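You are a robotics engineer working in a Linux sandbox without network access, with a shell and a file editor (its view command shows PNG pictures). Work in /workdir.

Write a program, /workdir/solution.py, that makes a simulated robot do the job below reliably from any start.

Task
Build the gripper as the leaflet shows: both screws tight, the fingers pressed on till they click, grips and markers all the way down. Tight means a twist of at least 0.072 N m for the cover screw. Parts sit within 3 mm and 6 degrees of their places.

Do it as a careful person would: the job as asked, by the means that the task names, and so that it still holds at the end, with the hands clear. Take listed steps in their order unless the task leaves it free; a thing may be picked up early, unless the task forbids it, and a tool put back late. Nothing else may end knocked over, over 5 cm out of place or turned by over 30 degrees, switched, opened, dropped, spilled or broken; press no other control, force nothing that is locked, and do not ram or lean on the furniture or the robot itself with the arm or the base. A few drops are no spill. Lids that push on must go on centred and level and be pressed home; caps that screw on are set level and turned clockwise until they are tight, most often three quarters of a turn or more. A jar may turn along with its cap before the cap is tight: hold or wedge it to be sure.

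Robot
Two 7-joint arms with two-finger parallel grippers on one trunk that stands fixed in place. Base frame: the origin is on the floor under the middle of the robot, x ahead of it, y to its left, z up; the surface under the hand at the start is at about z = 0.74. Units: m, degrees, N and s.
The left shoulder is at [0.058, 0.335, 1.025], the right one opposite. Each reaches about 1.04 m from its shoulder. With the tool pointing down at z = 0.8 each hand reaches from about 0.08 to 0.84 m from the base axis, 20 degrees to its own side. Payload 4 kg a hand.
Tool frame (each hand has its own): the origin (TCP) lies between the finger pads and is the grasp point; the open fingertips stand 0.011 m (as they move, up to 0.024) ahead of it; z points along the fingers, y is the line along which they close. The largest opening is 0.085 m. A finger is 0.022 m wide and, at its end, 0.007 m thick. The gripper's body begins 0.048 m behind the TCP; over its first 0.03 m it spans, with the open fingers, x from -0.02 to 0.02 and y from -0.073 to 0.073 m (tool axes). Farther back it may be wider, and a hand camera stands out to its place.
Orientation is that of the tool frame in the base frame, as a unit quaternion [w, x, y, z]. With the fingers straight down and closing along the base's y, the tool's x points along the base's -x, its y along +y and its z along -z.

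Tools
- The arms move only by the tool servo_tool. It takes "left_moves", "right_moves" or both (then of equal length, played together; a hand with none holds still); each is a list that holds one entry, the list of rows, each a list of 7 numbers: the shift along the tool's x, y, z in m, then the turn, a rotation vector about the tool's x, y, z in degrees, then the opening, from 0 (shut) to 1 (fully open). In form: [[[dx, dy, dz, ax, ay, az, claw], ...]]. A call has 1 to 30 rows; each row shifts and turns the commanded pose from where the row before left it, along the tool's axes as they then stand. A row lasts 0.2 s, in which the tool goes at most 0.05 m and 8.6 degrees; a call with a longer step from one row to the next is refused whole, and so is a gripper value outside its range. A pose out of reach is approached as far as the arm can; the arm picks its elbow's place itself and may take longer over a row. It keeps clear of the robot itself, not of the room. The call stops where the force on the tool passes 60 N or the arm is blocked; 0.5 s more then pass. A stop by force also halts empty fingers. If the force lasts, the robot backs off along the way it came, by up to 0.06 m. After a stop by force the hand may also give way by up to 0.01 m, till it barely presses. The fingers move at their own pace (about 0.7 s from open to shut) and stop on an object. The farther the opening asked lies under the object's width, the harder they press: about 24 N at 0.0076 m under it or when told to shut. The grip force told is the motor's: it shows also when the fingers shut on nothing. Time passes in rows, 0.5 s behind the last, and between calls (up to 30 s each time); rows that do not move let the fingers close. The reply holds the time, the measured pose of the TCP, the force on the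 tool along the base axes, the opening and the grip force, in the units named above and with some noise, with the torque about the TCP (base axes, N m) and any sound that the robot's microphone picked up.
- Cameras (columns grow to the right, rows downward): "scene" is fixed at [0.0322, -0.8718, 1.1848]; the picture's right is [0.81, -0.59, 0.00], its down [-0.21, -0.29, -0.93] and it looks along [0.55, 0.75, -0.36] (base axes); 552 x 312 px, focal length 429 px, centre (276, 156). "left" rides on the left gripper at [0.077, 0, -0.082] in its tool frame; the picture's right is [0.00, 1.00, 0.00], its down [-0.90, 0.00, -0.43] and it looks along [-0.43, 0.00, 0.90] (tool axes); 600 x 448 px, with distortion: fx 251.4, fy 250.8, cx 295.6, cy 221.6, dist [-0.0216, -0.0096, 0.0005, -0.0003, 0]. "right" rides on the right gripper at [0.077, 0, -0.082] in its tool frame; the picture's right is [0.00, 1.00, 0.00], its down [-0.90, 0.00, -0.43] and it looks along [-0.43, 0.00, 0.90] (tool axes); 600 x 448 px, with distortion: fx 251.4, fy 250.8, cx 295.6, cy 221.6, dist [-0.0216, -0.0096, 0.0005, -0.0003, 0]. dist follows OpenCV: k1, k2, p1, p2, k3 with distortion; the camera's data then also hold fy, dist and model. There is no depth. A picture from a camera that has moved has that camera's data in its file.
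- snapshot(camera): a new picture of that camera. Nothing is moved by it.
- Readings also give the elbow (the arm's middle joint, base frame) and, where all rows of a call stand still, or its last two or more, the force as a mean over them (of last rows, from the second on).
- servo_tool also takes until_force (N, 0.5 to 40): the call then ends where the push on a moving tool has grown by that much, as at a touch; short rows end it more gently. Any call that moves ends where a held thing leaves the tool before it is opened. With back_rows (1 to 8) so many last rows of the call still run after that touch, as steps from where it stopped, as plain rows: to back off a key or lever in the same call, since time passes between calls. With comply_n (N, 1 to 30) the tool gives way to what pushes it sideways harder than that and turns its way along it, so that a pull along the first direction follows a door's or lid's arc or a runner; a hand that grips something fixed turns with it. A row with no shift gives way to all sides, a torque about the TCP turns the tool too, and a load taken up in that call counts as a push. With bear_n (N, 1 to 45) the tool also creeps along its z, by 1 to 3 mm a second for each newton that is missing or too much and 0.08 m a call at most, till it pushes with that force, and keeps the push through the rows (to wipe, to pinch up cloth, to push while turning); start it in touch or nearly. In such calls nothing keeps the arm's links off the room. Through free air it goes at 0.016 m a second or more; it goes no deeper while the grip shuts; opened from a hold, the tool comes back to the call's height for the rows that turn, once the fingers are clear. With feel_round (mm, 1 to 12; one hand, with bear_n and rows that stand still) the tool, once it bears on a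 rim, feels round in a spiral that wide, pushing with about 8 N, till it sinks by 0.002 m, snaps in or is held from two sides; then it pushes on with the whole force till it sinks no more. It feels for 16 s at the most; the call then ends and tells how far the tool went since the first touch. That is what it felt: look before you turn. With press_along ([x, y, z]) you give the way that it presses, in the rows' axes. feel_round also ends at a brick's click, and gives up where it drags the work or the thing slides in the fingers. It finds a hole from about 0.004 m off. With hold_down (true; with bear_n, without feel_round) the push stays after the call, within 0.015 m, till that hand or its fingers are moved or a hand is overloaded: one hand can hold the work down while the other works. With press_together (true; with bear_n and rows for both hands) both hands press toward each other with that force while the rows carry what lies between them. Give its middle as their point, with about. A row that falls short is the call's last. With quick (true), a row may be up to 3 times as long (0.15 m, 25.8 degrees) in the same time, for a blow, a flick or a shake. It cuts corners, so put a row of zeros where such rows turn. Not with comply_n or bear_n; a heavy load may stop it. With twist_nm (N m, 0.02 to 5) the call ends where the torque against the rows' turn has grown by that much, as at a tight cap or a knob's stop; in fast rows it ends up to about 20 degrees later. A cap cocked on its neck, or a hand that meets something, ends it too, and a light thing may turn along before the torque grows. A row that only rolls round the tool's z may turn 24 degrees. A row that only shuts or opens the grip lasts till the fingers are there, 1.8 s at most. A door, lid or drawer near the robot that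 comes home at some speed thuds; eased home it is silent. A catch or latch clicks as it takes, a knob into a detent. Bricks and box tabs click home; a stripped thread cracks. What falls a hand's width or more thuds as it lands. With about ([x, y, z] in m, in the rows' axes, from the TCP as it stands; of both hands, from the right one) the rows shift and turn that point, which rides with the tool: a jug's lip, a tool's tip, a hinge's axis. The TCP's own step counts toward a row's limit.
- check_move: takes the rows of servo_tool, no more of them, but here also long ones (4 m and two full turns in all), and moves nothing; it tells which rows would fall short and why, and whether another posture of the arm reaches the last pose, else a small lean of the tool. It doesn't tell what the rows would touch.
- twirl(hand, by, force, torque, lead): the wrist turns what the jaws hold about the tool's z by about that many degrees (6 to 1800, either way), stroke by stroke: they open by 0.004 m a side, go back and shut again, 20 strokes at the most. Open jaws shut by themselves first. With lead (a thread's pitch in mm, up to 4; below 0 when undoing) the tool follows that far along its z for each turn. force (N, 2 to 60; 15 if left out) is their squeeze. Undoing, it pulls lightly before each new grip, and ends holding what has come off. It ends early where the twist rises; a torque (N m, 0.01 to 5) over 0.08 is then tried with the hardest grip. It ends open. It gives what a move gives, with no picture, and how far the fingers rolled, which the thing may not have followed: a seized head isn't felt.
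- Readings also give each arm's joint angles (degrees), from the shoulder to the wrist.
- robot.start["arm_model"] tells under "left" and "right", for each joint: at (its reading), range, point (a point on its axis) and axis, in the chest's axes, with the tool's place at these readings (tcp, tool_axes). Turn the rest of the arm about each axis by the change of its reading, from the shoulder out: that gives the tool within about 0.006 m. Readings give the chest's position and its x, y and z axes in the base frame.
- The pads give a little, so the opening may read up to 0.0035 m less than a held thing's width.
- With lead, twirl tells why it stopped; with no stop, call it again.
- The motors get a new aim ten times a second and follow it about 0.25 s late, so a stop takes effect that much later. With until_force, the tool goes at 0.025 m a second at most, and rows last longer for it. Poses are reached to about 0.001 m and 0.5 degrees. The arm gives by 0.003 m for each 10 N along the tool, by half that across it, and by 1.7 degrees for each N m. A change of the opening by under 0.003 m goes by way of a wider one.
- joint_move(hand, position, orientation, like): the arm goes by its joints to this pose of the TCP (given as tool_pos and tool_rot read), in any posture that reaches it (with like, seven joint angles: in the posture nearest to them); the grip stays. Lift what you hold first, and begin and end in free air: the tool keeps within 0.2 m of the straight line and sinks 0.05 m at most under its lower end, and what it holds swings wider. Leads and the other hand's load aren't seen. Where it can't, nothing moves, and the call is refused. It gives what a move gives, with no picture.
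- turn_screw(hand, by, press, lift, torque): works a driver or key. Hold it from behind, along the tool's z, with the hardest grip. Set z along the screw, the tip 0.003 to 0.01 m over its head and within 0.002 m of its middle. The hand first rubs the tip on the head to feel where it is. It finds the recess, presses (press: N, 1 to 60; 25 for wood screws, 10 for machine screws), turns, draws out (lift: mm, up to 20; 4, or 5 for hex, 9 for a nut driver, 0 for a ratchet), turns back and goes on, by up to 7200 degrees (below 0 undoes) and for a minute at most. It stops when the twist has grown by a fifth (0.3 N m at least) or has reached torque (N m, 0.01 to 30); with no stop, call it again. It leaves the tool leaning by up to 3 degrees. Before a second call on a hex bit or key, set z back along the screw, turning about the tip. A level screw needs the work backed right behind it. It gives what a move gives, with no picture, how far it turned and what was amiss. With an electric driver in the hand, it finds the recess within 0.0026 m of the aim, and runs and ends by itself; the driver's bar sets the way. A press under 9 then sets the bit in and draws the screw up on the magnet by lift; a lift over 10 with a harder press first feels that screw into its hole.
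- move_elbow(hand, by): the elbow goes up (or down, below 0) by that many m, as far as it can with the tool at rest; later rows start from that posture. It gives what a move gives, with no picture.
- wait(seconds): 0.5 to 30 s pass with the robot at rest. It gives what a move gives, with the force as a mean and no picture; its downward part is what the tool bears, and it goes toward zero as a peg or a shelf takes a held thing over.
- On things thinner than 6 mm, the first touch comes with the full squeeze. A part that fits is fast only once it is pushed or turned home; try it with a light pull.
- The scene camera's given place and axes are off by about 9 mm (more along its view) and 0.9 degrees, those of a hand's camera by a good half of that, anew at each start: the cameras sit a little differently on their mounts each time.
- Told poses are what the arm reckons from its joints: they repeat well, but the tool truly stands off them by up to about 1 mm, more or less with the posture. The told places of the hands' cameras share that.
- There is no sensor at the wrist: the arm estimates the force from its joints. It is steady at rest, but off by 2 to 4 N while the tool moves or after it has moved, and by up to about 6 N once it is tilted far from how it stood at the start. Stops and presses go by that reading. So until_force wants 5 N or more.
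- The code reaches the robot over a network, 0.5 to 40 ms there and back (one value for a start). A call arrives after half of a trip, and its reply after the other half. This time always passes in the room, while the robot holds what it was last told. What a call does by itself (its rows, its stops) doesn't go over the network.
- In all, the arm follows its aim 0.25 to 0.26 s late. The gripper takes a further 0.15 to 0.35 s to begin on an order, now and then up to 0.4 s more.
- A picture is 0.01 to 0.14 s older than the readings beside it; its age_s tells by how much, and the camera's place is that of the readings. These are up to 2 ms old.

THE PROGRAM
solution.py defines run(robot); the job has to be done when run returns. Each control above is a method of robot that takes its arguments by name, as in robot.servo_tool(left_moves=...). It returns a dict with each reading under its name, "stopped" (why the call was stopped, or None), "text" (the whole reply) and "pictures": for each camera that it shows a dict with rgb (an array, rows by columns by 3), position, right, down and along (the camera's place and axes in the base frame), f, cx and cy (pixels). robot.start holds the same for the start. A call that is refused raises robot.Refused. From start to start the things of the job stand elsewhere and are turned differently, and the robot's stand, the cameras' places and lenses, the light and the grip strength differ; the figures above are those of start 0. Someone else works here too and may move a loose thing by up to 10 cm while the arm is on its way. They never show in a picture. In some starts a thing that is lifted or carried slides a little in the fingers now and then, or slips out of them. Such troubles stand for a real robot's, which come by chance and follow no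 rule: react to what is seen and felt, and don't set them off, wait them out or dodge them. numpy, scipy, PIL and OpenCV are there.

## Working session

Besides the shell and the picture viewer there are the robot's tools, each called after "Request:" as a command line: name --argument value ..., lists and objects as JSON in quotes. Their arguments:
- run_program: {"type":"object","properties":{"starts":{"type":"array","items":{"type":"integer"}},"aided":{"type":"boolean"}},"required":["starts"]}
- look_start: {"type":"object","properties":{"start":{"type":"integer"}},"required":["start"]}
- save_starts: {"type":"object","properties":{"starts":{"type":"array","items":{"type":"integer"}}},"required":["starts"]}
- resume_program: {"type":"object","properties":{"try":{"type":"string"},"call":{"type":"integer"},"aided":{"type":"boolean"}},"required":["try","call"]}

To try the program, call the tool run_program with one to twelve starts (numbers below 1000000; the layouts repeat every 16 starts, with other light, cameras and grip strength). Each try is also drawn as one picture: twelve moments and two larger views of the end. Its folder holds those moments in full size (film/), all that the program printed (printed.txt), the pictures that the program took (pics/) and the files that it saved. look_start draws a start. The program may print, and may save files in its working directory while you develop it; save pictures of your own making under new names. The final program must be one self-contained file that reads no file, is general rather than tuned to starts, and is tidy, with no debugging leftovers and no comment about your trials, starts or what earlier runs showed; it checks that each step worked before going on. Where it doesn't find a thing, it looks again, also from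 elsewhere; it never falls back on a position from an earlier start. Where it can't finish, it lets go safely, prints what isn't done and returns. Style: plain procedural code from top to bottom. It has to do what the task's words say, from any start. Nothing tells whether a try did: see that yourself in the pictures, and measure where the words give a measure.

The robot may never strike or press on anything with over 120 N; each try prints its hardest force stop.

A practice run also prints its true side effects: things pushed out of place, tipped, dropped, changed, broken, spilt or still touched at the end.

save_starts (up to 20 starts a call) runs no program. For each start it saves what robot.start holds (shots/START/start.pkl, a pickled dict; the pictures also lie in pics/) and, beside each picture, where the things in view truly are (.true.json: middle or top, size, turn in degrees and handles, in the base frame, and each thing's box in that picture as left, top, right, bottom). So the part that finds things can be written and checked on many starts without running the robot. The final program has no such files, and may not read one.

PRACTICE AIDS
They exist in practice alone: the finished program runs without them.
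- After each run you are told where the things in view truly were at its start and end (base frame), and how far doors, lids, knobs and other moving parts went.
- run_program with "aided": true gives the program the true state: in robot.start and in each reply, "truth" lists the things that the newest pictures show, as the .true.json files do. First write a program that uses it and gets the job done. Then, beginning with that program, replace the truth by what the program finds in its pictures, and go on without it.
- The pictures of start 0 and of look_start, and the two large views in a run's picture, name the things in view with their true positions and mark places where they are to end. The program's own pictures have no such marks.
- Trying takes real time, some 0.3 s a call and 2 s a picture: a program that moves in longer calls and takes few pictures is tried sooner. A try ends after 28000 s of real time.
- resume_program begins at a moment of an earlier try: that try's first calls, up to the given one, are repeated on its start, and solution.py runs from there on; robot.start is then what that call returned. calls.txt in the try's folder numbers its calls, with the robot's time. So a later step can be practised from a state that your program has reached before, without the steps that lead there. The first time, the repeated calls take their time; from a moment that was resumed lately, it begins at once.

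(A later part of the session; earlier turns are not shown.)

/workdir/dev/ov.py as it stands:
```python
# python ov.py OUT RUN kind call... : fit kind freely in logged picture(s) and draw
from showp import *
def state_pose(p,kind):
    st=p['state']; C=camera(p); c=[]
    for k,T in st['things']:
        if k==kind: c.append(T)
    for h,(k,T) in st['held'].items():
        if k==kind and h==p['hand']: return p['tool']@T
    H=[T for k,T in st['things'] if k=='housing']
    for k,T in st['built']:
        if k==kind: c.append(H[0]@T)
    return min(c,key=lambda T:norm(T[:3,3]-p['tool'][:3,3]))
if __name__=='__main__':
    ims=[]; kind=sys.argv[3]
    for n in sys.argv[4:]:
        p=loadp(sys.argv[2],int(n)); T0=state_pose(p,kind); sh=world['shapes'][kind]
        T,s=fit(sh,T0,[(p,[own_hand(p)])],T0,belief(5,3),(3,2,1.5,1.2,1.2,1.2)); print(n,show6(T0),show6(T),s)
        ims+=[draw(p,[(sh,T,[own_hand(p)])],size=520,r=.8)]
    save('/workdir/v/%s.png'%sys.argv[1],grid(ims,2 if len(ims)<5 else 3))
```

```bash
cd /workdir; cat src/c_shapes.py src/d_vision.py; cat dev/h_base.py
```

```text
# ---------------------------------------------------------------- shapes: convex solids, given in mm

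def rect(x0, x1, y0, y1):
    return np.array([[x0, y0], [x1, y0], [x1, y1], [x0, y1]], float)


def disc(radius, x=0.0, corners=24):
    a = np.arange(corners) * 2 * np.pi / corners
    return np.c_[x + radius * np.cos(a), radius * np.sin(a)]


def ring(outline, z):
    return np.c_[outline, np.full(len(outline), z)] * MM


def prism(outline, z0, z1, top=None):
    return np.r_[ring(outline, z0), ring(outline if top is None else top, z1)]


def box(x0, x1, y0, y1, z0, z1):
    return prism(rect(x0, x1, y0, y1), z0, z1)


def capped(x0, x1, y0, y1, z0, z1, c):
    """A box whose top edges are chamfered."""
    return [box(x0, x1, y0, y1, z0, z1 - c), prism(rect(x0, x1, y0, y1), z1 - c, z1, rect(x0 + c, x1 - c, y0 + c, y1 - c))]


def around(solids, times=2):
    """The solids, repeated evenly round the z axis."""
    return [moved(turn("z", 360 * k / times), solid) for k in range(times) for solid in solids]


def normal(polygon):
    spokes = polygon - polygon.mean(-2, keepdims=True)
    return unit(np.cross(spokes, np.roll(spokes, -1, -2)).sum(-2) * 1e9)


def planes_of(solid):
    """Outward normals and offsets of a solid's sides, bottom and top."""
    n = len(solid) // 2
    i, j = np.arange(n), (np.arange(n) + 1) % n
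    sides, ends = solid[np.c_[i, j, n + j, n + i]], solid.reshape(2, n, 3)
    normals, middles = np.r_[normal(sides), normal(ends)], np.r_[sides.mean(1), ends.mean(1)]
    normals *= np.sign(np.sum(normals * (middles - solid.mean(0)), 1))[:, None]
    return np.c_[normals, np.sum(normals * middles, 1)]


def hull_of(solids):
    planes = [planes_of(solid) for solid in solids]
    return np.concatenate(planes), np.cumsum([0] + [len(p) for p in planes[:-1]])


def distance(hull, points):
    """About how far the points are outside a hull; below 0 inside."""
    planes, starts = hull
    return np.maximum.reduceat(points @ planes[:, :3].T - planes[:, 3], starts, 1).min(1)


def gap(A, T, B, far=0.03):
    """About the least distance, up to far, between shape B and shape A at pose T in B's axes."""
    least = far
    for points, other_shape in ((moved(T, A["corners"]), B), (moved(inv(T), B["corners"]), A)):
        corners = other_shape["corners"]
        points = points[((points > corners.min(0) - far) & (points < corners.max(0) + far)).all(1)]
        if len(points):
            least = min(least, distance(other_shape["hull"], points).min())
    return least


def hidden(hull, points, eye):
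    planes, starts = hull
    rate = (eye - points) @ planes[:, :3].T
    t = (planes[:, 3] - points @ planes[:, :3].T) / np.where(np.abs(rate) < 1e-12, 1e-12, rate)
    enter = np.maximum.reduceat(np.where(rate < 0, t, 0), starts, 1).clip(min=0)
    leave = np.minimum.reduceat(np.where(rate >= 0, t, 1), starts, 1).clip(max=1)
    return (enter < leave).any(1)


def probes_in(solids, hull):
    """A dozen points spread through a shape's inside, the first of them in its bulk."""
    corners = np.concatenate(solids)
    points = np.stack(np.meshgrid(*np.linspace(corners.min(0), corners.max(0), 21).T), -1).reshape(-1, 3)
    depth = -distance(hull, points)
    chosen = [points[depth.argmax()]]
    points = points[depth >= min(2.5 * MM, 0.4 * depth.max())]
    while len(chosen) < 12:
        chosen.append(points[norm(points[:, None] - chosen).min(1).argmax()])
    return np.array(chosen)


def shape_of(solids, drawings=(), step=1.0):
    """Points along the edges of joined solids and of outlines drawn on them, with what it takes to see them."""
    hull, edges = hull_of(solids), []
    for solid in solids:
        n, faces = len(solid) // 2, planes_of(solid)[:, :3]
        for i in range(n):
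            j = (i + 1) % n
            edges += [(solid[i], solid[j], faces[i], faces[n]), (solid[n + i], solid[n + j], faces[i], faces[n + 1]),
                      (solid[i], solid[n + i], faces[i], faces[(i - 1) % n])]
    creases = len(edges)
    for outline in drawings:
        edges += [(a, b, normal(outline), normal(outline)) for a, b in zip(outline, np.roll(outline, -1, 0))]
    a, b, face, mate = map(np.array, zip(*edges))
    counts = np.maximum(1, np.round(norm(b - a) / (step * MM))).astype(int)
    k = np.repeat(np.arange(len(edges)), counts)
    points = a[k] + (b - a)[k] * np.concatenate([(np.arange(c) + 0.5) / c for c in counts])[:, None]
    along, face, mate, drawn = unit(b - a)[k], face[k], mate[k], k >= creases
    turns = (np.arange(48) + 0.5) * 2 * np.pi / 48
    spokes = face[:, None] * np.cos(turns)[:, None] + np.cross(along, face)[:, None] * np.sin(turns)[:, None]
    inside = np.stack([distance(hull, points + 0.1 * MM * spokes[:, s]) < 1e-9 for s in range(48)], 1)
    share, rounded = inside.mean(1), (np.sum(face * mate, 1) > 0.9) & ~drawn
    keep = np.flatnonzero(drawn | (rounded & (share < 0.55)) | ((np.abs(share - 0.5) > 0.05) & (share < 0.95)))
    keep = np.sort(keep[np.unique(np.round(np.c_[points / MM, np.abs(along)][keep] * 20), axis=0, return_index=True)[1]])
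    skin = points + 0.03 * MM * unit((spokes * ~inside[:, :, None]).sum(1))
    return dict(solids=solids, hull=hull, corners=np.concatenate(solids), points=points[keep], along=along[keep],
                skin=skin[keep], face=face[keep], mate=mate[keep], rounded=rounded[keep], probes=probes_in(solids, hull))


def only(shape, keep):
    return dict(shape, **{key: shape[key][keep] for key in ("points", "along", "skin", "face", "mate", "rounded")})


def merged(pieces):
    """One shape made of several (shape, pose) pieces."""
    solids = [moved(T, solid) for shape, T in pieces for solid in shape["solids"]]
    whole = dict(solids=solids, hull=hull_of(solids), corners=np.concatenate(solids), probes=pieces[0][0]["probes"])
    whole["rounded"] = np.concatenate([shape["rounded"] for shape, _ in pieces])
    for key in ("points", "skin", "along", "face", "mate"):
        whole[key] = np.concatenate([shape[key] @ T[:3, :3].T + T[:3, 3] * (key in ("points", "skin")) for shape, T in pieces])
    return whole


def make_shapes():
    """Every part stands on z = 0, the screwdriver on its tip. A rack's origin is under its post, a finger's in its socket."""
    holes = lambda radius, z: around([ring(disc(radius, 60), z)])
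    cog = prism(np.array([[8, -1.6], [11.8, -0.45], [11.8, 0.45], [8, 1.6]]), 0.5, 8.6)
    tooth = np.array([[-1.84, -12.5], [1.84, -12.5], [0.63, -9.2], [-0.63, -9.2]])
    screw = shape_of([prism(disc(2.1), 0.3, 15.7), prism(disc(4.4), 15.7, 19), prism(disc(4.4), 19, 20, disc(4))], [ring(disc(2.8), 20)], 0.7)
    page = turn("y", -60)
    girth = lambda z, radius: ring(disc(radius, corners=16), z)
    profile = ((0, 0.8), (5, 2.5), (102, 2.5)), ((102, 9.5), (107, 12.6), (125.5, 11.8), (150, 15.6), (190, 15.6), (199.5, 12.6), (204, 7))
    return dict(
        leaflet=dict(shape_of([prism(np.array([[0, 0], [195, 0], [153, 265]]), -210, 210)[:, [0, 2, 1]]],
                              [moved(page, ring(rect(22.5, 78.5, -195, -57.5), 0.1))], 4),
                     probes=moved(page, ring([(v, u) for v in (32, 69) for u in (-126, -66, -186, -96, -156)], 0))),
        screwdriver=dict(shape_of([np.r_[girth(*a), girth(*b)] for piece in profile for a, b in zip(piece, piece[1:])],
                                  [girth(14, 2.5), girth(125.5, 11.8), girth(190, 15.6)], 2),
                         probes=np.concatenate([ring([(0, -5), (0, 5)], z) for z in (157, 117, 195, 137, 177)])),
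        block=shape_of([box(-40, 40, -15.75, 15.75, 0.5, 14.5)], step=1.5),
        housing=shape_of([box(-71, 71, -29, 29, 0.5, 7.8)] + around([
            box(20.6, 71, -29, 29, 7.8, 42.1), box(45.2, 71, -29, 29, 42.1, 52.5), box(21.5, 45.2, 19.3, 29, 42.1, 52.5),
            box(21.5, 45.2, -29, -19.3, 42.1, 52.5), box(-12.3, 12.3, 11.6, 13, 7.8, 14)]), holes(2.6, 52.5), 1.5),
        cover=shape_of([box(-16.1, 16.1, -6.5, 6.5, 0.5, 7.8)] + around([
            box(-71, 71, 6.5, 29, 0.5, 7.8), box(48.1, 71, -6.5, 6.5, 0.5, 7.8)]), holes(2.7, 7.8), 1.5),
        servo=shape_of([box(-20, 20, -11, 11, 0.5, 32.1), prism(disc(4.9), 32.1, 33.8), prism(disc(3), 33.8, 43),
                        prism(disc(3), 43, 44, disc(2))]),
        pinion=shape_of([prism(disc(8.6, corners=28), 0.5, 9.9)] + around([moved(turn("z", 90), cog)], 14),
                        [ring(disc(3), 9.9)]),
        rack=shape_of([box(-7.7, 63.7, -18.9, -12.5, 0.5, 9.8), box(-7.7, 8, -12.5, 7.2, 0.5, 9.8),
                       *capped(-6, 6, -6, 6, 9.8, 19.4, 1), *capped(-4.55, 4.55, -4.55, 4.55, 19.4, 33.5, 1.2),
                       *[prism(tooth + [10.14 + k * TOOTH / MM, 0], 0.5, 9.8) for k in range(12)]]),
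        screw=only(screw, (np.abs(screw["points"][:, 2] - 0.0173) > 0.002) | (np.abs(screw["along"][:, 2]) > 0.9)),
        finger=shape_of([box(-8.55, 8.55, -8.5, 8.5, 0, 13.7), prism(rect(-8.55, 8.55, -8.5, 8.5), 13.7, 36, rect(-4, 8.55, -8.5, 8.5)),
                         *capped(-1.8, 6.26, -6, 6, 36, 54, 1.2), box(-30, -8.55, -7, 7, 9.2, 13.6),
                         box(-24.6, -17.6, -3.5, 3.5, 13.6, 22)]),
        grip=shape_of(capped(-8, 8, -10, 10, 0, 23.9, 2)),
        marker=shape_of([box(-9, 9, -9, 9, 0, 18.1)], [ring(rect(-7.16, 7.16, -7.16, 7.16), 18.1),
                        ring(rect(-5.17, -2.97, -5.17, 5.17), 18.1), ring(rect(-1.09, 5.17, -5.17, 5.17), 18.1)]))


# ---------------------------------------------------------------- the robot's own hand, in the tool frame

def fingertip(opening):
    """How far the fingertips stand ahead of the TCP."""
    return np.sqrt(0.0575 ** 2 - (opening / 2 - 0.0057) ** 2) - 0.033


def link(half_width, y0, z0, y1, z1, radius):
    """A flat bar between two pivots of the fingers' linkage."""
    ahead = unit(np.array([y1 - y0, z1 - z0])) * radius
    aside = ahead[::-1] * [1, -1]
    outline = np.array([[y0, z0] - ahead - aside, [y1, z1] + ahead - aside, [y1, z1] + ahead + aside, [y0, z0] - ahead + aside])
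    return prism(outline, -half_width, half_width)[:, [2, 0, 1]]


def hand_solids(opening, grown=0.0):
    """Both pads first, then the rest of the fingers, the body and the camera."""
    y, tip, g = opening / 2 / MM, fingertip(opening) / MM, grown
    crank = np.arcsin((y - 5.7) / 57.5) - np.arcsin(37 / 57.5)
    elbow = 30.6 + 31.5 * np.cos(crank) + 3.8 * np.sin(crank), -83.5 - 31.5 * np.sin(crank) - 3.8 * np.cos(crank)
    pad = box(-11 - g, 11 + g, y - g, y + 7.5 + g, tip - 37.5, tip + g)
    back = prism(rect(-8 - g, 8 + g, y + 1, y + 15 + g), tip - 46, tip - 9 + g, rect(-7.5 - g, 7.5 + g, y + 1, y + 12 + g))
    linkage = [link(13.5 + g, y + 7.5, tip - 44.5, y + 25.5, tip - 51, 6.5 + g), link(13.5 + g, y + 25.5, tip - 51, *elbow, 6 + g),
               link(19.5 + g, 13.2, -77.5, y + 7.5, tip - 44.5, 6 + g)]
    return around([pad]) + around([back] + linkage) + [box(-30 - g, 30 + g, -40, 40, -140, -57 + g), box(-62, 40, -45, 45, -220, -100)]


def hand_shape(opening):
    """The hand with its camera and wrist, for keeping clear of things."""
    return outside_of_hand(round(min(opening, FULL_WIDTH) / MM * 2) / 2 * MM)


@functools.lru_cache(None)
def outside_of_hand(opening):
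    solids, points = hand_solids(opening) + [box(30, 102, -24, 24, -135, -70), box(-48, 48, -48, 48, -340, -220)], []
    for solid in solids:
        low, high = solid[:4], solid[4:]
        for a, b in ((low, high), (low, np.roll(low, 1, 0)), (high, np.roll(high, 1, 0)), (high, np.roll(high, 2, 0))):
            steps = np.linspace(0, 1, int(norm(b - a).max() / (0.005 if len(points) < 8 else 0.016)) + 2)
            points.append((a + (b - a) * steps[:, None, None]).reshape(-1, 3))
    return dict(solids=solids, hull=hull_of(solids), corners=np.unique(np.round(np.concatenate(points), 6), axis=0))


def pads_shape(opening):
    """The two pads as the hand's own camera sees them: dark faces, cut corners and a light strip on the side."""
    y, tip = opening / 2 / MM, fingertip(opening) / MM
    outline = np.array([[10.9, -37.4], [10.9, -3.4], [7.5, 0], [-7.5, 0], [-10.9, -3.4], [-10.9, -37.4]]) + [0, tip]
    pad = prism(outline, y + 0.15, y + 6.83)[:, [0, 2, 1]]
    strip = ring(rect(y + 1.57, y + 6.83, tip - 37.4, tip - 3.4), 10.9)[:, [2, 0, 1]]
    shape = shape_of([pad, pad * [1, -1, 1]], [strip, strip * [1, -1, 1]], step=0.7)
    return only(shape, (shape["points"][:, 0] < 10.8 * MM) | (np.abs(shape["points"][:, 1]) > (y + 0.2) * MM))

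# ---------------------------------------------------------------- seeing

def look(hand):
    picture = dict(world["robot"].snapshot(camera=hand)["pictures"][hand])
    picture.update(hand=hand, opening=width(hand), load=world["held"][hand], tool=told_camera(picture) @ inv(world["told_mount"][hand]))
    return picture


def camera(picture):
    return picture["tool"] @ world["mount"][picture["hand"]]


def pixels(picture, seen):
    """Where points, given in the camera's axes, fall in the picture."""
    x, y = (seen[..., k] / seen[..., 2].clip(min=0.01) for k in (0, 1))
    k1, k2, p1, p2, k3 = picture.get("dist", [0] * 5)
    r2 = np.minimum(x * x + y * y, 3)
    scale = 1 + k1 * r2 + k2 * r2 ** 2 + k3 * r2 ** 3
    u, v = x * scale + 2 * p1 * x * y + p2 * (r2 + 2 * x * x), y * scale + p1 * (r2 + 2 * y * y) + 2 * p2 * x * y
    return np.stack([picture["f"] * u + picture["cx"], picture.get("fy", picture["f"]) * v + picture["cy"]], -1) - 0.5


def project(picture, points):
    return pixels(picture, moved(inv(camera(picture)), points))


def rays(picture, uv):
    """The lines of sight of these pixels, in the camera's axes."""
    lens = np.array([[picture["f"], 0, picture["cx"]], [0, picture.get("fy", picture["f"]), picture["cy"]], [0, 0, 1]])
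    xy = cv2.undistortPoints(np.reshape(uv, (-1, 1, 2)) + 0.5, lens, np.array(picture.get("dist", [0.0] * 5)))[:, 0]
    return np.c_[xy, np.ones(len(xy))]


def on_level(picture, uv, z):
    """The points at height z that these pixels show."""
    C = camera(picture)
    sight = rays(picture, uv) @ C[:3, :3].T
    return C[:3, 3] + sight * ((z - C[2, 3]) / sight[:, 2].clip(max=-0.05))[:, None]


def in_frame(picture, uv, border=4):
    return ((uv > border) & (uv < np.array(picture["rgb"].shape[1::-1]) - 1 - border)).all(-1)


def smooth(picture):
    if "smooth" not in picture:
        picture["smooth"] = cv2.GaussianBlur(picture["rgb"].astype(np.float32), (0, 0), 0.6)
    return picture["smooth"]


def sample(image, uv):
    uv = uv.astype(np.float32)
    return cv2.remap(image, uv[..., 0], uv[..., 1], cv2.INTER_CUBIC, borderMode=cv2.BORDER_REPLICATE)


def own_hand(picture):
    """The hand as something that hides the view: its hull and pose."""
    if "hull" not in picture:
        picture["hull"] = hull_of(hand_solids(picture["opening"], grown=0.8)[:-1])
    return picture["hull"], picture["tool"]


def edges_in_view(picture, shape, T, screens=()):
    """Indices of the shape's edge points that the picture shows. Screens are (hull, pose) pairs that may hide them."""
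    C = camera(picture)
    eye = moved(inv(T), C[:3, 3])
    sight = eye - shape["points"]
    outline = (np.sum(sight * shape["face"], 1) > 0) != (np.sum(sight * shape["mate"], 1) > 0)
    k = np.flatnonzero((outline | ~shape["rounded"]) & in_frame(picture, project(picture, moved(T, shape["points"]))))
    for hull, S in [(shape["hull"], T), *screens]:
        if len(k):
            k = k[~hidden(hull, moved(inv(S) @ T, shape["skin"][k]), moved(inv(S), C[:3, 3]))]
    return k


def edge_offsets(picture, uv, across, reach):
    """For each point, how far across its edge the picture's nearest clear edge lies, and how strong that is."""
    s = np.arange(-reach - 1.5, reach + 1.51, 0.25)
    line = uv[:, None] + across[:, None] * s[:, None]
    profile = sum(sample(smooth(picture), line + across[:, None, ::-1] * [k, -k]) for k in (-1, 0, 1)) / 3
    slope, s = norm(profile[:, 4:] - profile[:, :-4]) / (profile[:, 2:-2].mean(2) / 255 + 0.25), s[2:-2]
    peak = (slope[:, 2:-2] >= slope[:, 1:-3]) & (slope[:, 2:-2] >= slope[:, 3:-1])
    merit = peak * np.sqrt(slope[:, 2:-2]) * np.exp(-0.5 * (s[2:-2] / (0.7 * reach)) ** 2)
    k, row = merit.argmax(1) + 2, np.arange(len(uv))
    a, b, c = slope[row, k - 2], slope[row, k], slope[row, k + 2]
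    return s[k] + np.clip(0.25 * (a - c) / np.minimum(a - 2 * b + c, -1e-6), -0.25, 0.25), b * (merit.max(1) > 0)


def evidence(picture, shape, T, k, reach):
    """What the picture says about a small motion of the shape in its own axes: normal equations and edge support.

    Bright areas bloom into their darker neighbours; how far they do is fitted along with the motion."""
    if len(k) < 4:
        return np.zeros((6, 6)), np.zeros(6), np.zeros(0)
    M, points = inv(camera(picture)) @ T, shape["points"][k]
    uv = pixels(picture, moved(M, points))
    rates = np.stack([pixels(picture, moved(M, points + 1e-5 * axis)) - uv for axis in np.eye(3)], 1) / 1e-5
    along = np.sum(rates * shape["along"][k][:, :, None], 1)
    across = unit(along)[:, ::-1] * [1, -1]
    offset, strength = edge_offsets(picture, uv, across, reach)
    gain = np.sum(rates * across[:, None], 2)
    sides = sample(smooth(picture), uv[:, None] + across[:, None] * (offset[:, None] + [-2, 2])[..., None]).mean(2).clip(min=1)
    bloom = np.c_[np.diff(sides) / sides.sum(1, keepdims=True), np.diff(np.clip((sides - 205) / 40, 0, 1))]
    jacobian = np.c_[gain, np.cross(points, gain), bloom]
    clear = np.clip((strength - 5) / 15, 0, 1)
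    weight = clear * np.clip(norm(along) * MM / 2, 0, 1) / (1 + (offset / (0.3 * reach)) ** 2) / 0.6 ** 2
    H, b = jacobian.T @ (jacobian * weight[:, None]), jacobian.T @ (weight * offset)
    share = H[:6, 6:] @ np.linalg.inv(H[6:, 6:] + np.eye(2))
    return H[:6, :6] - share @ H[6:, :6], b[:6] - share @ b[6:], clear * (np.abs(offset) < 0.8)


def adjoint(T):
    """Takes a small motion from a pose's own axes into those that the pose is given in."""
    rot, A = T[:3, :3], np.zeros((6, 6))
    A[:3, :3] = A[3:, 3:] = rot
    A[:3, 3:] = np.cross(T[:3, 3], rot.T).T
    return A


def belief(mm, degrees, axes=np.eye(4)):
    """The information matrix of a pose that is known to within so many mm and degrees along given axes."""
    A = adjoint(inv(axes))
    return A.T @ np.diag(1 / np.r_[np.broadcast_to(mm, 3) * MM, np.radians(np.broadcast_to(degrees, 3))] ** 2) @ A


def loosened(H, b, slack):
    """Normal equations after allowing for an error that all their measurements share."""
    gain = np.eye(6) - H @ np.linalg.inv(H + slack)
    return gain @ H, gain @ b


def fit(shape, T, views, expected, sureness, reaches=(3, 2, 1.5, 1.2)):
    """Fits a shape's pose to (picture, screens) views and an expected pose. Returns it and the share of edges found."""
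    for n, reach in enumerate(reaches):
        if n % 2 == 0:
            shown = [edges_in_view(picture, shape, T, screens) for picture, screens in views]
        H, b, support = sureness.copy(), sureness @ untwist(inv(T) @ expected), []
        for (picture, _), k in zip(views, shown):
            more_H, more_b, found = evidence(picture, shape, T, k, reach)
            more_H, more_b = loosened(more_H, more_b, belief(0.12, 0.2))
            H, b, support = H + more_H, b + more_b, [*support, *found]
        T = T @ twist(np.linalg.solve(H, b))
    return T, np.sum(support) / (len(support) + 5)


def edge_maps(picture):
    """For eight directions, how clearly an edge runs across that direction at or beside each pixel."""
    if "edges" not in picture:
        image = smooth(picture)
        du, dv = (cv2.Sobel(image, cv2.CV_32F, k, 1 - k) / 8 / (image.mean(2, keepdims=True) / 255 + 0.25) for k in (1, 0))
        slopes = np.array([norm(du * np.cos(a) + dv * np.sin(a)) for a in np.arange(8, dtype=np.float32) * np.pi / 8])
        clear = np.clip(slopes - 1.3 * np.roll(slopes, 4, 0) - 2, 0, None)
        picture["edges"] = np.array([cv2.GaussianBlur(cv2.dilate(c / (c + 12), np.ones((3, 3))), (0, 0), 0.8) for c in clear])
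    return picture["edges"]


def slide(picture, shape, T, screens, span):
    """Slides a shape's edges over the picture, by up to span pixels. Returns the best match and its shift in pixels."""
    k = edges_in_view(picture, shape, T, screens)
    if len(k) < 8:
        return 0.0, np.zeros(2)
    k = k[::1 + len(k) // 150]
    uv = project(picture, moved(T, shape["points"][k]))
    along = project(picture, moved(T, shape["points"][k] + 1e-4 * shape["along"][k])) - uv
    direction = np.round(np.arctan2(along[:, 0], -along[:, 1]) * 8 / np.pi).astype(int) % 8
    maps, steps = edge_maps(picture), np.arange(-span, span + 1)
    u, v = (np.clip(np.round(uv[:, [n]]).astype(int) + steps, 0, maps.shape[2 - n] - 1) for n in (0, 1))
    match = maps[direction[:, None, None], v[:, :, None], u[:, None, :]].sum(0) / (len(k) + 5)
    return match.max(), steps[list(np.unravel_index(match.argmax(), match.shape))][::-1]


def calibrate(hand, pictures):
    """Finds where a hand's camera really sits, from its open pads in the mean of several pictures."""
    told = world["mount"][hand] = world["told_mount"][hand]
    mean = {key: pictures[0][key] for key in ("f", "fy", "cx", "cy", "dist", "hand") if key in pictures[0]}
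    mean.update(rgb=np.mean([picture["rgb"] for picture in pictures], 0), tool=np.eye(4))
    opening = pictures[0]["opening"]
    pads, linkage, sight = pads_shape(opening), hull_of(hand_solids(opening, 0.5)[2:-1]), moved(inv(told), [0, 0, 0])
    results = []
    for depth in np.arange(-12, 13, 3) * MM:
        T = shift(*told[:3, :3] @ unit(sight) * depth)
        step = slide(mean, pads, T, [(linkage, T)], 28)[1]
        T = shift(*told[:3, :2] @ step * (sight[2] + depth) / mean["f"]) @ T
        for reaches in ((4, 3, 2), (2, 1.5, 1.2, 1.2)):
            T, support = fit(pads, T, [(mean, [(linkage, T)])], np.eye(4), belief(6, 0.35, told), reaches)
        results.append((support, T))
    support, T = max(results, key=lambda result: result[0])
    if support < 0.55:
        raise Trouble("the " + hand + " camera does not show the fingers clearly")
    world["mount"][hand] = inv(T) @ told
    return support
import pickle,sys,time,os,traceback,resource
NAMES={'gripper housing':'housing','servo':'servo','pinion':'pinion','jaw rack':'rack','slotted cover':'cover','finger grip':'grip','finger marker':'marker','cover screw':'screw','gripper finger':'finger'}
CALLS=[0]; TRUTH={}; LOGF=open('log.txt','a'); NOTE=[]
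def out(*a): print(CALLS[0],*a,file=LOGF,flush=True)
def f6(T): return ' '.join('%.2f'%v for v in np.r_[T[:3,3]*1e3,Rotation.from_matrix(T[:3,:3]).as_rotvec(degrees=True)])
def say(tag,*a):
    if a and isinstance(a[0],dict):
        thing,T,sup=a[:3]; F=a[3] if len(a)>3 else None
        d=inv(thing['pose'])@T if F is None else inv(F)@T@inv(thing['pose'])@F
        if F is not None: d[:3,3]=(inv(F)@T)[:3,3]-(inv(F)@thing['pose'])[:3,3]
        out(tag,thing['kind'],'sup %.2f'%sup,'d',f6(d),'| at',f6(T if F is None else inv(F)@T))
    elif tag in('entry','down','felt','pressed'):
        hand,seat=a; out(tag,f6(inv(housing()['pose']@seat)@tool(hand)@world['held'][hand]['in_hand']),'F',world['reading'][hand+'_contact_force'])
    elif tag=='roll':
        hand=a[0]; r=world['reading']; tip=moved(inv(housing()['pose'])@tool(hand),world['held'][hand]['in_hand'][:3,3]); tr=TRUTH.get('now') or []
        out('roll %.0f'%a[1],'t %.0f'%r['t'],'q7 %.0f'%joints(hand)[6],'tip',(tip*1e3).round(2),'F',r[hand+'_contact_force'],'Tz',r[hand+'_ft_torque'][2],[(t['foot_top_z'][1],t['yaw']) for t in tr if t['name'] in('cover screw','gripper housing')])
    elif tag=='TROUBLE':
        out(tag,a[0],'@',' '.join(f.name for f in traceback.extract_tb(sys.exc_info()[2]))); NOTE.append('%d %s'%(CALLS[0],a[0]))
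        if len(NOTE)>7 or world['reading']['t']>1900 or sum('to be seen' in n for n in NOTE)>1: raise RuntimeError('given up')
    else: out(tag,*[np.round(v,4) if isinstance(v,(float,np.ndarray)) else v for v in a])
class Spy:
    def __init__(s,robot): s.robot=robot; s.start=robot.start; s.Refused=robot.Refused
    def __getattr__(s,name):
        def call(**kw):
            r=getattr(s.robot,name)(**kw); CALLS[0]+=1
            if 'truth' in r: TRUTH['now']=r['truth']
            for l in r.get('text','').split('\n'):
                if l and not l.startswith(('left_','right_','t:','chest','truth','stopped: None','left joints allow','right joints allow')) and name!='snapshot': out('   >',l[:250])
            return r
        return call
_look=look
def look(hand):
    p=_look(hand); os.makedirs('p',exist_ok=True)
    st=dict(things=[(t['kind'],t['pose']) for t in world['things']],built=[(t['kind'],t['seat']) for t in world['built']],held={h:(t['kind'],t['in_hand']) for h,t in world['held'].items() if t},mount=dict(world['mount']),table=world['table'])
    pickle.dump(dict(p,state=st,truth=TRUTH.get('now')),open('p/%04d.pkl'%CALLS[0],'wb')); return p
def checkpoint(tag):
    pickle.dump({k:v for k,v in world.items() if k not in ('robot','shapes')}|{'calls':CALLS[0],'results':RESULTS},open('ck_%04d.pkl'%CALLS[0],'wb'))
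    out('=========',tag,'t',world['reading']['t'],'cpu %.0f'%time.process_time(),'MB',resource.getrusage(0).ru_maxrss//1024)
_insist=insist
RESULTS=[]; SKIP=[]
def insist(step,*args,**kw):
    if SKIP: RESULTS.append(SKIP.pop(0)); return RESULTS[-1]
    checkpoint(step.__name__+' '+(args[0] if args and isinstance(args[0],str) else ''))
    RESULTS.append(_insist(step,*args,**kw)); return RESULTS[-1]
def restore(robot,path):
    world.update(pickle.load(open(path,'rb'))); CALLS[0]=world.pop('calls'); SKIP[:]=world.pop('results',world['built']); world['robot']=robot
    world['shapes']=make_shapes(); world['shapes']['shell']=world['shapes']['housing']; rebuild()
_run=run
def run(robot):
    try: _run(Spy(robot))
    except Exception: out(traceback.format_exc()); print(traceback.format_exc()[-600:])
    out('END t',world['reading']['t'],'cpu %.0f'%time.process_time())
    print('built',len(world['built']),'calls',CALLS[0],'t %.0f'%world['reading']['t'],'troubles',len(NOTE),NOTE[:3])
```

```bash
cd /workdir; cat dev/lg.sh dev/vb.py dev/showp.py; dev/lg.sh 048_start24 180 420 | head -220
```

```text
#!/bin/bash
# lg.sh RUN FROM TO [filter]
awk -v a=$2 -v b=$3 '$1>=a && $1<=b' /workdir/runs/$1*/log.txt | sed -e 's/the force on the tool changed by as much as was asked.*/FORCE/' -e 's/np.float64//g; s/array//g' | grep -Ev "${4:-^$}" | cut -c1-${5:-170}
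# python vb.py OUT RUN kind[:index] half call... : zoom on a built (or held/loose) part as the state had it, edges drawn; plain copy beside
from ov import *
def load_state(run,n):
    p=loadp(run,n); st=p['state']; world['table']=st['table']; world['shapes']=make_shapes(); world['shapes']['shell']=world['shapes']['housing']
    world['things']=[dict(kind=k,pose=T,rest=np.eye(4)) for k,T in st['things']]; world['built']=[dict(kind=k,seat=T,root=i) for i,(k,T) in enumerate(st['built'])]
    world['held']={h:None for h in HANDS}; rebuild(); return p
if __name__=='__main__':
    ims=[]; kind,_,idx=sys.argv[3].partition(':'); half=float(sys.argv[4])
    for n in sys.argv[5:]:
        p=load_state(sys.argv[2],int(n))
        if idx:
            part=[b for b in world['built'] if b['kind']==kind][int(idx)]; T=housing()['pose']@part['seat']
            scr=screens(p,T[:3,3],housing())+[(assembled(apart(world['built'],part))['hull'],housing()['pose'])]
        else: T=state_pose(p,kind); scr=[own_hand(p)]
        sh=world['shapes'][kind]; c=project(p,moved(T,[0,0,sh['corners'][:,2].max()*.75]))
        ims+=[draw(p,[(sh,T,scr)],half=half,c=c,size=400,r=.8),draw(p,[(sh,shift(9,9,9),scr)],half=half,c=c,size=400)]
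    save('/workdir/v/%s.png'%sys.argv[1],grid(ims,4))
from dbg import *
world['shapes']=make_shapes()
def loadp(run,n):
    p=pickle.load(open(glob.glob(f'/workdir/runs/{run}*/p/%04d.pkl'%n)[0],'rb')); world['mount']=p['state']['mount']; return p
if __name__=='__main__':
    ims=[]
    for n in sys.argv[3:]:
        p=loadp(sys.argv[2],int(n)); ims.append(np.ascontiguousarray((255*(p['rgb']/255)**.75).astype(np.uint8)[::-1,::-1]))
    save('/workdir/v/%s.png'%sys.argv[1],grid(ims,2 if len(ims)<5 else 3))
183 entry 0.17 0.78 11.48 -0.15 -0.07 0.38 F [-1.5, -1.1, -0.9]
184 down -0.13 -0.63 -0.01 -0.27 0.04 0.37 F [-0.6, -0.5, 4.9]
190 work housing sup 0.72 d -0.33 0.17 -0.29 0.03 -0.06 -0.00 | at 370.86 -93.97 737.60 -0.01 -0.04 90.03
190 inspect rack sup 0.78 d 0.16 0.14 0.80 -0.46 0.37 0.59 | at 35.79 -0.14 43.10 0.57 0.72 -179.41
190 ========= add cover t 296.7 cpu 103 MB 293
190 plan cover 1.4772 ('left', (0.058, 0.08), 0)
193 confirm cover sup 0.98 d -1.26 1.27 -1.40 0.20 -0.24 -0.03 | at 647.09 101.03 740.50 -0.04 0.14 11.61
196 between cover sup 0.87 d 0.25 -0.07 0.11 0.09 -0.03 0.03 | at 647.35 101.01 740.61 0.05 0.12 11.63
199 width 0.058 0.058 24.6
202 hold cover sup 0.79 d 1.53 -0.04 0.31 0.00 0.18 0.10 | at 1.73 -0.04 22.50 -180.00 -0.16 0.31
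202 confirm housing sup 0.75 d -0.63 1.29 1.04 0.01 -0.16 -0.39 | at 369.57 -94.60 738.64 0.13 -0.16 89.65
202 work housing sup 0.77 d 0.15 -0.07 0.22 0.03 0.17 0.09 | at 369.64 -94.44 738.86 0.02 -0.00 89.73
205 hold cover sup 0.88 d 0.41 -0.01 -0.02 0.14 -0.10 0.05 | at 2.14 -0.06 22.48 -179.86 -0.25 0.15
205 work housing sup 0.75 d 0.05 -0.18 0.24 -0.05 0.04 0.05 | at 369.82 -94.40 739.10 -0.05 -0.02 89.79
210 entry 0.07 0.45 24.81 0.27 -0.04 -0.03 F [-0.7, -1.6, -2.5]
211 down -0.88 -0.10 -0.89 0.11 0.12 -0.11 F [-1.3, -1.0, 2.9]
217 work housing sup 0.70 d -0.28 0.59 0.29 -0.08 0.02 -0.02 | at 369.23 -94.68 739.40 -0.13 -0.07 89.77
217 inspect cover sup 0.80 d 0.16 0.41 -0.67 0.45 1.12 -0.09 | at 0.16 0.41 52.03 0.45 1.12 -0.09
217 ========= add screw t 336.5 cpu 106 MB 293
217 plan screw 1.2497 ('right', (0.0089, 0.030899999999999997), 0)
219    > left hand out of reach, approached as far as the arm can: row 1
221 confirm screw sup 0.74 d 0.16 -0.48 -0.42 -1.42 0.37 3.74 | at 539.95 -245.88 738.85 0.05 0.86 0.73
224 between screw sup 0.75 d -0.08 0.07 0.48 0.15 0.32 1.65 | at 539.88 -245.80 739.33 0.21 1.18 2.38
227 width 0.0092 0.0089 23.9
230 confirm housing sup 0.65 d -0.99 -1.20 -0.47 -0.51 0.79 0.18 | at 370.43 -95.68 738.93 -1.15 0.16 89.95
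230 work housing sup 0.66 d -0.13 0.07 -0.90 0.58 -0.84 0.14 | at 370.36 -95.82 738.04 -0.03 -0.04 90.09
230 parent cover sup 0.88 d 0.12 0.09 0.01 0.13 0.18 -0.01 | at 0.28 0.50 52.71 0.13 0.18 -0.10
233 work housing sup 0.68 d -0.08 0.12 0.06 0.01 0.05 0.04 | at 370.24 -95.90 738.10 -0.06 -0.00 90.14
233 parent cover sup 0.89 d 0.20 0.02 0.04 0.19 0.20 -0.05 | at 0.48 0.52 52.74 0.19 0.20 -0.15
235    > stopped in row 9 (right hand): FORCE
235 down 0.38 0.08 -0.43 0.10 0.10 -0.07 F [-0.6, -0.3, 2.2]
236 tip screw sup 0.76 d 0.22 -0.29 0.00 -0.02 -0.00 -0.00 | at -0.03 -0.29 38.04 173.86 -46.59 0.04
238 entry -0.13 -0.09 13.25 0.09 0.11 0.01 F [0.1, 0.4, -0.7]
239    > stopped in row 15 (right hand): FORCE
239 down 0.14 0.55 3.35 -0.15 -0.31 0.01 F [-1.0, -0.6, -0.3]
243 entry -0.24 -0.10 5.55 0.23 0.03 0.01 F [-0.9, -0.7, -1.6]
244    > stopped in row 7 (right hand): FORCE
244 down -0.03 0.47 3.15 0.23 0.03 0.01 F [-2.1, -0.5, -0.9]
249 entry 0.44 -0.73 5.95 0.23 0.03 0.01 F [-2.8, -0.5, -2.4]
250    > stopped in row 7 (right hand): FORCE
250 down 0.32 0.40 3.45 0.23 0.03 0.01 F [-1.8, -0.9, -1.0]
253 entry 0.21 0.64 5.35 -0.49 0.07 0.01 F [-2.1, -0.8, -2.4]
254    > stopped in row 7 (right hand): FORCE
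254 down 0.34 0.48 3.05 -0.49 0.07 0.01 F [-2.2, -0.9, -1.4]
260 entry -0.85 -0.85 5.55 0.20 0.14 0.01 F [-1.2, -0.3, -2.0]
261    > stopped in row 7 (right hand): FORCE
261 down 0.17 -0.57 3.25 0.20 0.14 0.01 F [-0.9, -0.2, 0.6]
264 entry 0.40 -0.02 5.35 -0.07 -0.17 0.01 F [-0.4, 0.1, -0.7]
265    > stopped in row 7 (right hand): FORCE
265 down -0.10 0.29 3.25 -0.07 -0.17 0.01 F [-0.4, -1.1, 0.6]
271 entry -0.17 1.00 4.95 -0.07 -0.17 0.01 F [0.3, -0.7, -0.2]
272    > stopped in row 7 (right hand): FORCE
272 down -0.02 0.86 3.25 -0.07 -0.17 0.01 F [-0.4, -0.6, 0.2]
275 entry 0.50 -1.52 5.45 0.20 0.14 0.01 F [-0.7, 0.3, -1.5]
276    > stopped in row 6 (right hand): FORCE
276 down 0.20 -0.26 3.25 0.20 0.14 0.01 F [-0.7, -0.4, 1.4]
282 entry 0.14 1.72 5.05 -0.49 0.07 0.01 F [-1.5, -0.6, -0.2]
283    > stopped in row 7 (right hand): FORCE
283 down -0.18 0.21 3.15 -0.49 0.07 0.01 F [-0.1, -0.4, -0.5]
289 entry -1.02 -1.03 5.35 0.45 0.09 0.01 F [3.2, 0.6, -0.5]
290    > stopped in row 6 (right hand): FORCE
290 down 0.15 -0.17 3.25 0.20 0.14 0.01 F [1.0, 0.0, 0.4]
296 entry 1.52 0.20 5.85 -0.04 -0.28 0.01 F [-0.4, -1.0, -0.2]
297    > stopped in row 7 (right hand): FORCE
297 down 0.36 0.48 3.05 -0.04 -0.28 0.01 F [-0.2, -1.4, 1.5]
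303 entry -0.72 1.09 5.15 0.17 0.25 0.01 F [-0.7, -1.9, -0.9]
304    > stopped in row 6 (right hand): FORCE
304 down -0.18 -0.35 3.05 0.17 0.25 0.01 F [0.6, -1.8, 0.6]
307 entry 0.30 -1.00 5.25 -0.07 -0.17 0.01 F [-0.5, -1.1, -1.7]
308    > stopped in row 7 (right hand): FORCE
308 down 0.02 0.78 3.05 -0.07 -0.17 0.01 F [-0.4, -1.2, 0.0]
311 entry 0.75 1.39 5.55 -0.07 -0.17 0.01 F [-1.6, 0.2, -1.3]
312    > stopped in row 8 (right hand): FORCE
312 down 0.10 0.34 3.15 -0.18 -0.20 0.01 F [-1.6, 0.3, -0.8]
314 entry -1.09 -0.55 5.05 0.17 0.25 0.01 F [-0.9, -0.2, -2.1]
315    > stopped in row 7 (right hand): FORCE
315 down 0.36 -0.06 3.25 0.17 0.25 0.01 F [-0.9, -0.3, -0.5]
318 confirm housing sup 0.60 d 0.95 -0.16 -0.16 0.08 1.00 0.39 | at 370.40 -94.95 737.94 -0.78 0.84 90.53
318 work housing sup 0.57 d -0.24 0.09 1.01 -0.07 -0.92 0.29 | at 370.32 -95.17 738.95 -0.10 0.07 90.82
318 parent cover sup 0.62 d -0.05 -0.37 -0.02 -0.10 0.04 0.68 | at 0.43 0.15 52.72 -0.10 0.05 0.53
321 work housing sup 0.60 d 0.06 -0.07 -0.16 -0.00 -0.03 0.13 | at 370.39 -95.11 738.79 -0.09 0.05 90.95
321 parent cover sup 0.66 d -0.37 -0.03 -0.20 -0.11 0.06 -0.01 | at 0.05 0.12 52.53 -0.11 0.06 0.52
323    > stopped in row 11 (right hand): FORCE
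323 down 0.59 0.10 -1.84 -0.09 -0.39 -0.01 F [0.0, -0.7, 1.0]
324 tip screw sup 0.80 d 1.73 0.58 0.00 0.01 0.00 -0.00 | at 1.69 0.29 36.20 -173.86 46.59 -0.03
326 entry -0.08 0.22 13.27 0.17 0.02 -0.01 F [-0.7, -0.7, -0.6]
327    > stopped in row 6 (right hand): FORCE
327 down -0.39 0.30 11.87 0.31 -0.06 -0.01 F [-0.5, -0.9, 0.7]
333 entry 0.11 -0.90 14.46 -0.13 0.30 -0.01 F [-0.3, -0.4, -1.0]
334    > stopped in row 7 (right hand): FORCE
334 down -0.42 -0.10 11.87 -0.13 0.30 -0.01 F [-0.4, -0.5, -0.2]
337 entry 0.33 0.61 13.26 -0.13 0.30 -0.01 F [-0.8, 0.0, -0.7]
338    > stopped in row 7 (right hand): FORCE
338 down 0.23 0.24 11.96 -0.13 0.30 -0.01 F [-1.4, -0.2, -0.3]
344 entry -0.26 0.10 13.98 -0.08 -0.40 -0.01 F [-2.0, -1.9, -0.1]
345    > stopped in row 7 (right hand): FORCE
345 down 0.45 0.44 11.98 -0.08 -0.40 -0.01 F [-1.6, -2.4, 0.6]
348 entry 0.79 -0.08 13.16 0.17 0.02 -0.01 F [-1.5, -1.4, -0.6]
349    > stopped in row 6 (right hand): FORCE
349 down 0.04 0.39 11.76 0.17 0.02 -0.01 F [-0.6, -1.8, 0.2]
351 entry -0.70 0.37 13.97 0.17 0.02 -0.01 F [0.3, -1.3, 0.1]
352    > stopped in row 6 (right hand): FORCE
352 down -0.14 0.33 11.77 0.31 -0.06 -0.01 F [-0.8, -1.5, 0.8]
358 entry 0.87 -1.01 13.88 -0.38 -0.12 -0.01 F [-1.1, -1.5, -0.4]
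359    > stopped in row 14 (right hand): FORCE
359 down 0.57 0.26 3.58 -0.38 -0.12 -0.01 F [-1.5, -1.0, 0.2]
361 entry -0.10 0.01 6.06 -0.13 0.30 -0.01 F [-1.6, -1.5, -1.5]
362    > stopped in row 6 (right hand): FORCE
362 down -0.22 0.20 3.66 -0.13 0.30 0.16 F [-1.4, -1.2, -0.1]
364 entry 0.34 -0.60 5.36 0.42 -0.03 0.16 F [0.8, -0.5, -1.6]
365    > stopped in row 6 (right hand): FORCE
365 down 0.13 0.42 3.96 0.31 -0.06 0.16 F [-0.5, -1.1, 0.0]
371 entry 0.48 1.23 6.27 -0.05 -0.03 -0.33 F [-0.6, -1.5, -2.1]
372    > stopped in row 7 (right hand): FORCE
372 down 0.04 0.42 3.57 -0.16 -0.06 -0.33 F [-0.5, -0.5, 0.0]
378 entry -0.11 -0.50 5.67 -0.05 -0.03 0.16 F [-0.2, -0.7, -1.4]
379    > stopped in row 6 (right hand): FORCE
379 down -0.17 0.31 3.57 -0.05 -0.03 0.16 F [-1.2, -1.2, -0.2]
382 entry 0.74 0.13 5.57 -0.05 -0.03 -0.33 F [-2.0, 0.1, -1.2]
383    > stopped in row 6 (right hand): FORCE
383 down 0.55 -0.21 3.67 -0.05 -0.03 -0.33 F [-1.0, -0.6, 0.4]
385 entry -0.53 0.35 5.47 -0.05 -0.03 0.32 F [-1.9, -1.1, -1.8]
386    > stopped in row 6 (right hand): FORCE
386 down 0.06 0.18 3.77 -0.05 -0.03 0.24 F [-1.1, -0.7, 0.3]
390 entry 0.46 -1.37 5.97 0.12 -0.23 0.24 F [2.1, 0.6, -1.2]
391    > stopped in row 7 (right hand): FORCE
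391 down -0.03 -0.16 3.66 0.31 -0.06 0.16 F [0.9, -0.1, 0.4]
397 entry 1.50 1.19 4.96 0.12 0.24 -0.33 F [-0.9, -0.1, -0.2]
398    > stopped in row 6 (right hand): FORCE
398 down 0.81 0.25 3.66 0.12 0.24 -0.33 F [-0.6, -0.7, 0.7]
401 entry -0.81 -0.89 5.18 -0.21 -0.31 0.24 F [2.3, -1.4, -1.6]
402    > stopped in row 7 (right hand): FORCE
402 down 0.05 0.04 3.58 -0.24 -0.20 0.24 F [0.6, -2.0, -0.2]
405 entry 1.30 0.20 5.46 0.14 0.13 -0.25 F [-1.1, 0.0, -1.5]
406    > stopped in row 7 (right hand): FORCE
406 down 0.19 0.64 3.56 0.03 0.11 -0.25 F [-1.2, -0.1, -0.1]
409 entry -0.95 0.83 6.16 0.12 0.24 0.24 F [-1.8, 0.0, -2.6]
410    > stopped in row 7 (right hand): FORCE
410 down 0.03 0.53 3.37 0.03 0.11 0.24 F [-1.9, -0.2, -1.0]
412 entry 0.54 -1.44 5.48 -0.10 -0.28 -0.17 F [0.5, 0.9, -2.2]
413    > stopped in row 7 (right hand): FORCE
413 down 0.76 -0.41 3.37 -0.10 -0.28 -0.33 F [-0.5, 0.4, -0.7]
419 entry 0.54 1.34 5.16 0.17 0.02 0.32 F [-1.8, -0.1, -0.7]
420    > stopped in row 6 (right hand): FORCE
420 down 0.17 -0.06 3.26 0.17 0.02 0.32 F [-1.0, -1.1, 0.4]
```

```bash
cd /workdir; grep -n "def peck" -A60 dev/src_042/h_work.py | head -120; grep -n "screw" dev/src_042/*.py | grep -v driver | head -40
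```

```text
223:def peck(hand, seat, rim):
224-    """Tries spots round a seat until the screw's tip sinks under a rim's height. Returns that spot, or None."""
225-    for k, radius in enumerate([0] + [0.7] * 5 + [1.3] * 8):
226-        spot = shift(radius * MM * np.cos(2.5 * k), radius * MM * np.sin(2.5 * k)) @ seat
227-        move(hand, shift(z=rim + 0.0018 - height_over(hand, seat)) @ world["aim"][hand])
228-        settle(hand, tool_over(hand, spot, rim + 0.0018), 0.35 * MM)
229-        say("entry", hand, seat)
230-        if sink(hand, spot, -0.002, 7) < rim - 0.0018:
231-            return spot
232-    return None
233-
234-
235-def thread_in(hand, seat):
236-    """Touches the cover to learn where the screw's tip is, then finds the cover's hole and the housing's. Tells whether it did."""
237-    screw, top, beside = world["held"][hand], FITS["screw"][0] * MM, shift(y=0.0055) @ seat
238-    move(hand, tool_over(hand, beside, top + 0.005), still=1)
239-    error = sink(hand, beside, top - 0.005, 7) - top
240-    if abs(error) > 0.004:
241-        return False
242-    screw["in_hand"] = screw["in_hand"] @ shift(z=-error)
243-    check_hold(hand, look(hand), (1.2, 0.2, 0.1))
244-    spot = peck(hand, seat, top)
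245-    if spot is None or height_over(hand, seat) < 0.002:
246-        return spot is not None
247-    return peck(hand, shift(*over_hole(seat)[:3, 3] - seat[:3, 3]) @ spot, 0.0038) is not None
248-
249-
250-def over_hole(seat):
251-    """A screw's seat, put over the nearer of the housing's holes."""
252-    return shift(np.sign(seat[0, 3]) * 0.06, 0, seat[2, 3])
253-
254-
255-def centre_jaw(hand, root):
256-    """Slides a jaw to its place by the part of it that is still between the fingers."""
257-    rack = world["built"][root]
258-    for _ in range(4):
259-        pictures = [look(hand)]
260-        check_work(pictures)
261-        check_train(root, pictures)
262-        error = np.sign(rack["seat"][0, 3]) * JAW - rack["seat"][0, 3]
263-        if abs(error) < 0.5 * MM:
264-            break
265-        move(hand, shift(*housing()["pose"][:3, 0] * error) @ world["aim"][hand], step=0.001, until_force=7, still=1)
266-
267-
268-def inspect(hand, part, rides):
269-    """Looks at a fitted part from two sides. Returns the pose that it has on the housing, and how well that fits."""
270-    start, pictures = world["aim"][hand], []
271-    for goal in (start @ shift(z=-0.02), raised(start @ shift(y=-0.035), cruise())):
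272-        move(hand, goal, still=1)
273-        pictures.append(look(hand))
274-    check_work(pictures)
275-    if rides:
276-        check_train(part["root"], pictures)
277-    slack = 0.7 if rides else 1.5
278-    T, support = fit_fitted([part], pictures, part["seat"], [(0, 0, z * MM) for z in (0, 3, 6)], belief([slack, slack, 3], [1.5, 1.5, 3]))
279-    say("inspect", dict(part, pose=part["seat"]), T, support)
280-    return T, support
281-
282-
283-def press_on(hand, part, force):
dev/src_042/c_shapes.py:140:    screw = shape_of([prism(disc(2.1), 0.3, 15.7), prism(disc(4.4), 15.7, 19), prism(disc(4.4), 19, 20, disc(4))], [ring(disc(2.8), 20)], 0.7)
dev/src_042/c_shapes.py:164:        screw=only(screw, (np.abs(screw["points"][:, 2] - 0.0173) > 0.002) | (np.abs(screw["along"][:, 2]) > 0.9)),
dev/src_042/e_find.py:13:             grip=(2, 2, "dark"), rack=(2, 1, "pale"), marker=(2, 4, "pale dark"), screw=(2, 12, "pale dark"))
dev/src_042/f_plan.py:12:    screw=([(0, 0, 20, 0, 8.9)], []),
dev/src_042/g_look.py:127:    if support < (0.2 if thing["kind"] == "screw" else 0.38) or present(thing, [picture], T) < 0.6:
dev/src_042/g_look.py:139:    """Measures how the part lies in the fingers. It may have slid down the pads, and a screw swings between them."""
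dev/src_042/g_look.py:142:    pads, swings = picture["tool"] @ shift(z=0.02), thing["kind"] == "screw"
dev/src_042/h_work.py:139:FITS = dict(servo=(45, 10, 3), pinion=(10, 10, 2.6), rack=(10.5, 9, 3.6), cover=(23.5, 10, 2.6), screw=(11.7, 7, 2.4),
dev/src_042/h_work.py:152:    tilts, sunk = (range(-60, 61, 15), shift(z=-depth)) if kind == "screw" else ([0], np.eye(4))
dev/src_042/h_work.py:224:    """Tries spots round a seat until the screw's tip sinks under a rim's height. Returns that spot, or None."""
dev/src_042/h_work.py:236:    """Touches the cover to learn where the screw's tip is, then finds the cover's hole and the housing's. Tells whether it did."""
dev/src_042/h_work.py:237:    screw, top, beside = world["held"][hand], FITS["screw"][0] * MM, shift(y=0.0055) @ seat
dev/src_042/h_work.py:242:    screw["in_hand"] = screw["in_hand"] @ shift(z=-error)
dev/src_042/h_work.py:251:    """A screw's seat, put over the nearer of the housing's holes."""
dev/src_042/h_work.py:326:        if thread_in(hand, seat) if kind == "screw" else lower_home(hand, seat, attempt > 0):
dev/src_042/h_work.py:331:    world["held"][hand], rides = None, parent and kind != "screw"
dev/src_042/h_work.py:332:    part.update(seat=over_hole(seat) if kind == "screw" else seat, root=parent["root"] if rides else len(world["built"]))
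dev/src_042/h_work.py:338:    if kind != "screw":
dev/src_042/h_work.py:343:# ---------------------------------------------------------------- the screws
dev/src_042/h_work.py:350:def head_grasp(screw, yaw):
dev/src_042/h_work.py:351:    """The tool's pose at the start of a stroke on a screw's head."""
dev/src_042/h_work.py:352:    return housing()["pose"] @ tool_down((*screw["seat"][:2, 3], COVER_TOP + fingertip(0.009)), yaw) @ turn("z", -STROKE / 2)
dev/src_042/h_work.py:355:def plan_strokes(screw, holder, G, wide):
dev/src_042/h_work.py:356:    """The cost and the yaw of turning a screw with one hand while the other holds the housing."""
dev/src_042/h_work.py:358:    if ((housing()["pose"] @ G)[1, 3] - head_grasp(screw, 0)[1, 3]) * shoulder(holder)[1] < 0:
dev/src_042/h_work.py:361:        T = head_grasp(screw, yaw)
dev/src_042/h_work.py:381:    """Tells whether the screw under the fingers takes a torque."""
dev/src_042/h_work.py:389:def brace(screw):
dev/src_042/h_work.py:390:    """Holds the housing with one hand and brings the other over a screw. Returns that hand and its yaw."""
dev/src_042/h_work.py:396:                      lambda *hold: plan_strokes(screw, *hold)[0])[1]
dev/src_042/h_work.py:398:        raise Trouble("the housing cannot be held for screwing")
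dev/src_042/h_work.py:400:    hand, yaw = other(holder), plan_strokes(screw, holder, G, wide)[1]
dev/src_042/h_work.py:402:    outward = work["pose"][:3, 0] * np.sign(screw["seat"][0, 3])
dev/src_042/h_work.py:403:    travel(hand, shift(*0.04 * outward + 0.07 * UP) @ head_grasp(screw, yaw), cruise(), 0.015)
dev/src_042/h_work.py:412:        move(hand, shift(*over) @ head_grasp(screw, yaw), still=1)
dev/src_042/h_work.py:418:def screw_down(screw):
dev/src_042/h_work.py:419:    """Turns a screw down with the fingertips, which just touch the cover. Tells whether they got it tight."""
dev/src_042/h_work.py:420:    hand, yaw = brace(screw)
dev/src_042/h_work.py:421:    start = head_grasp(screw, yaw)
dev/src_042/h_work.py:427:        raise Trouble("the fingers do not get round the screw's head")
```

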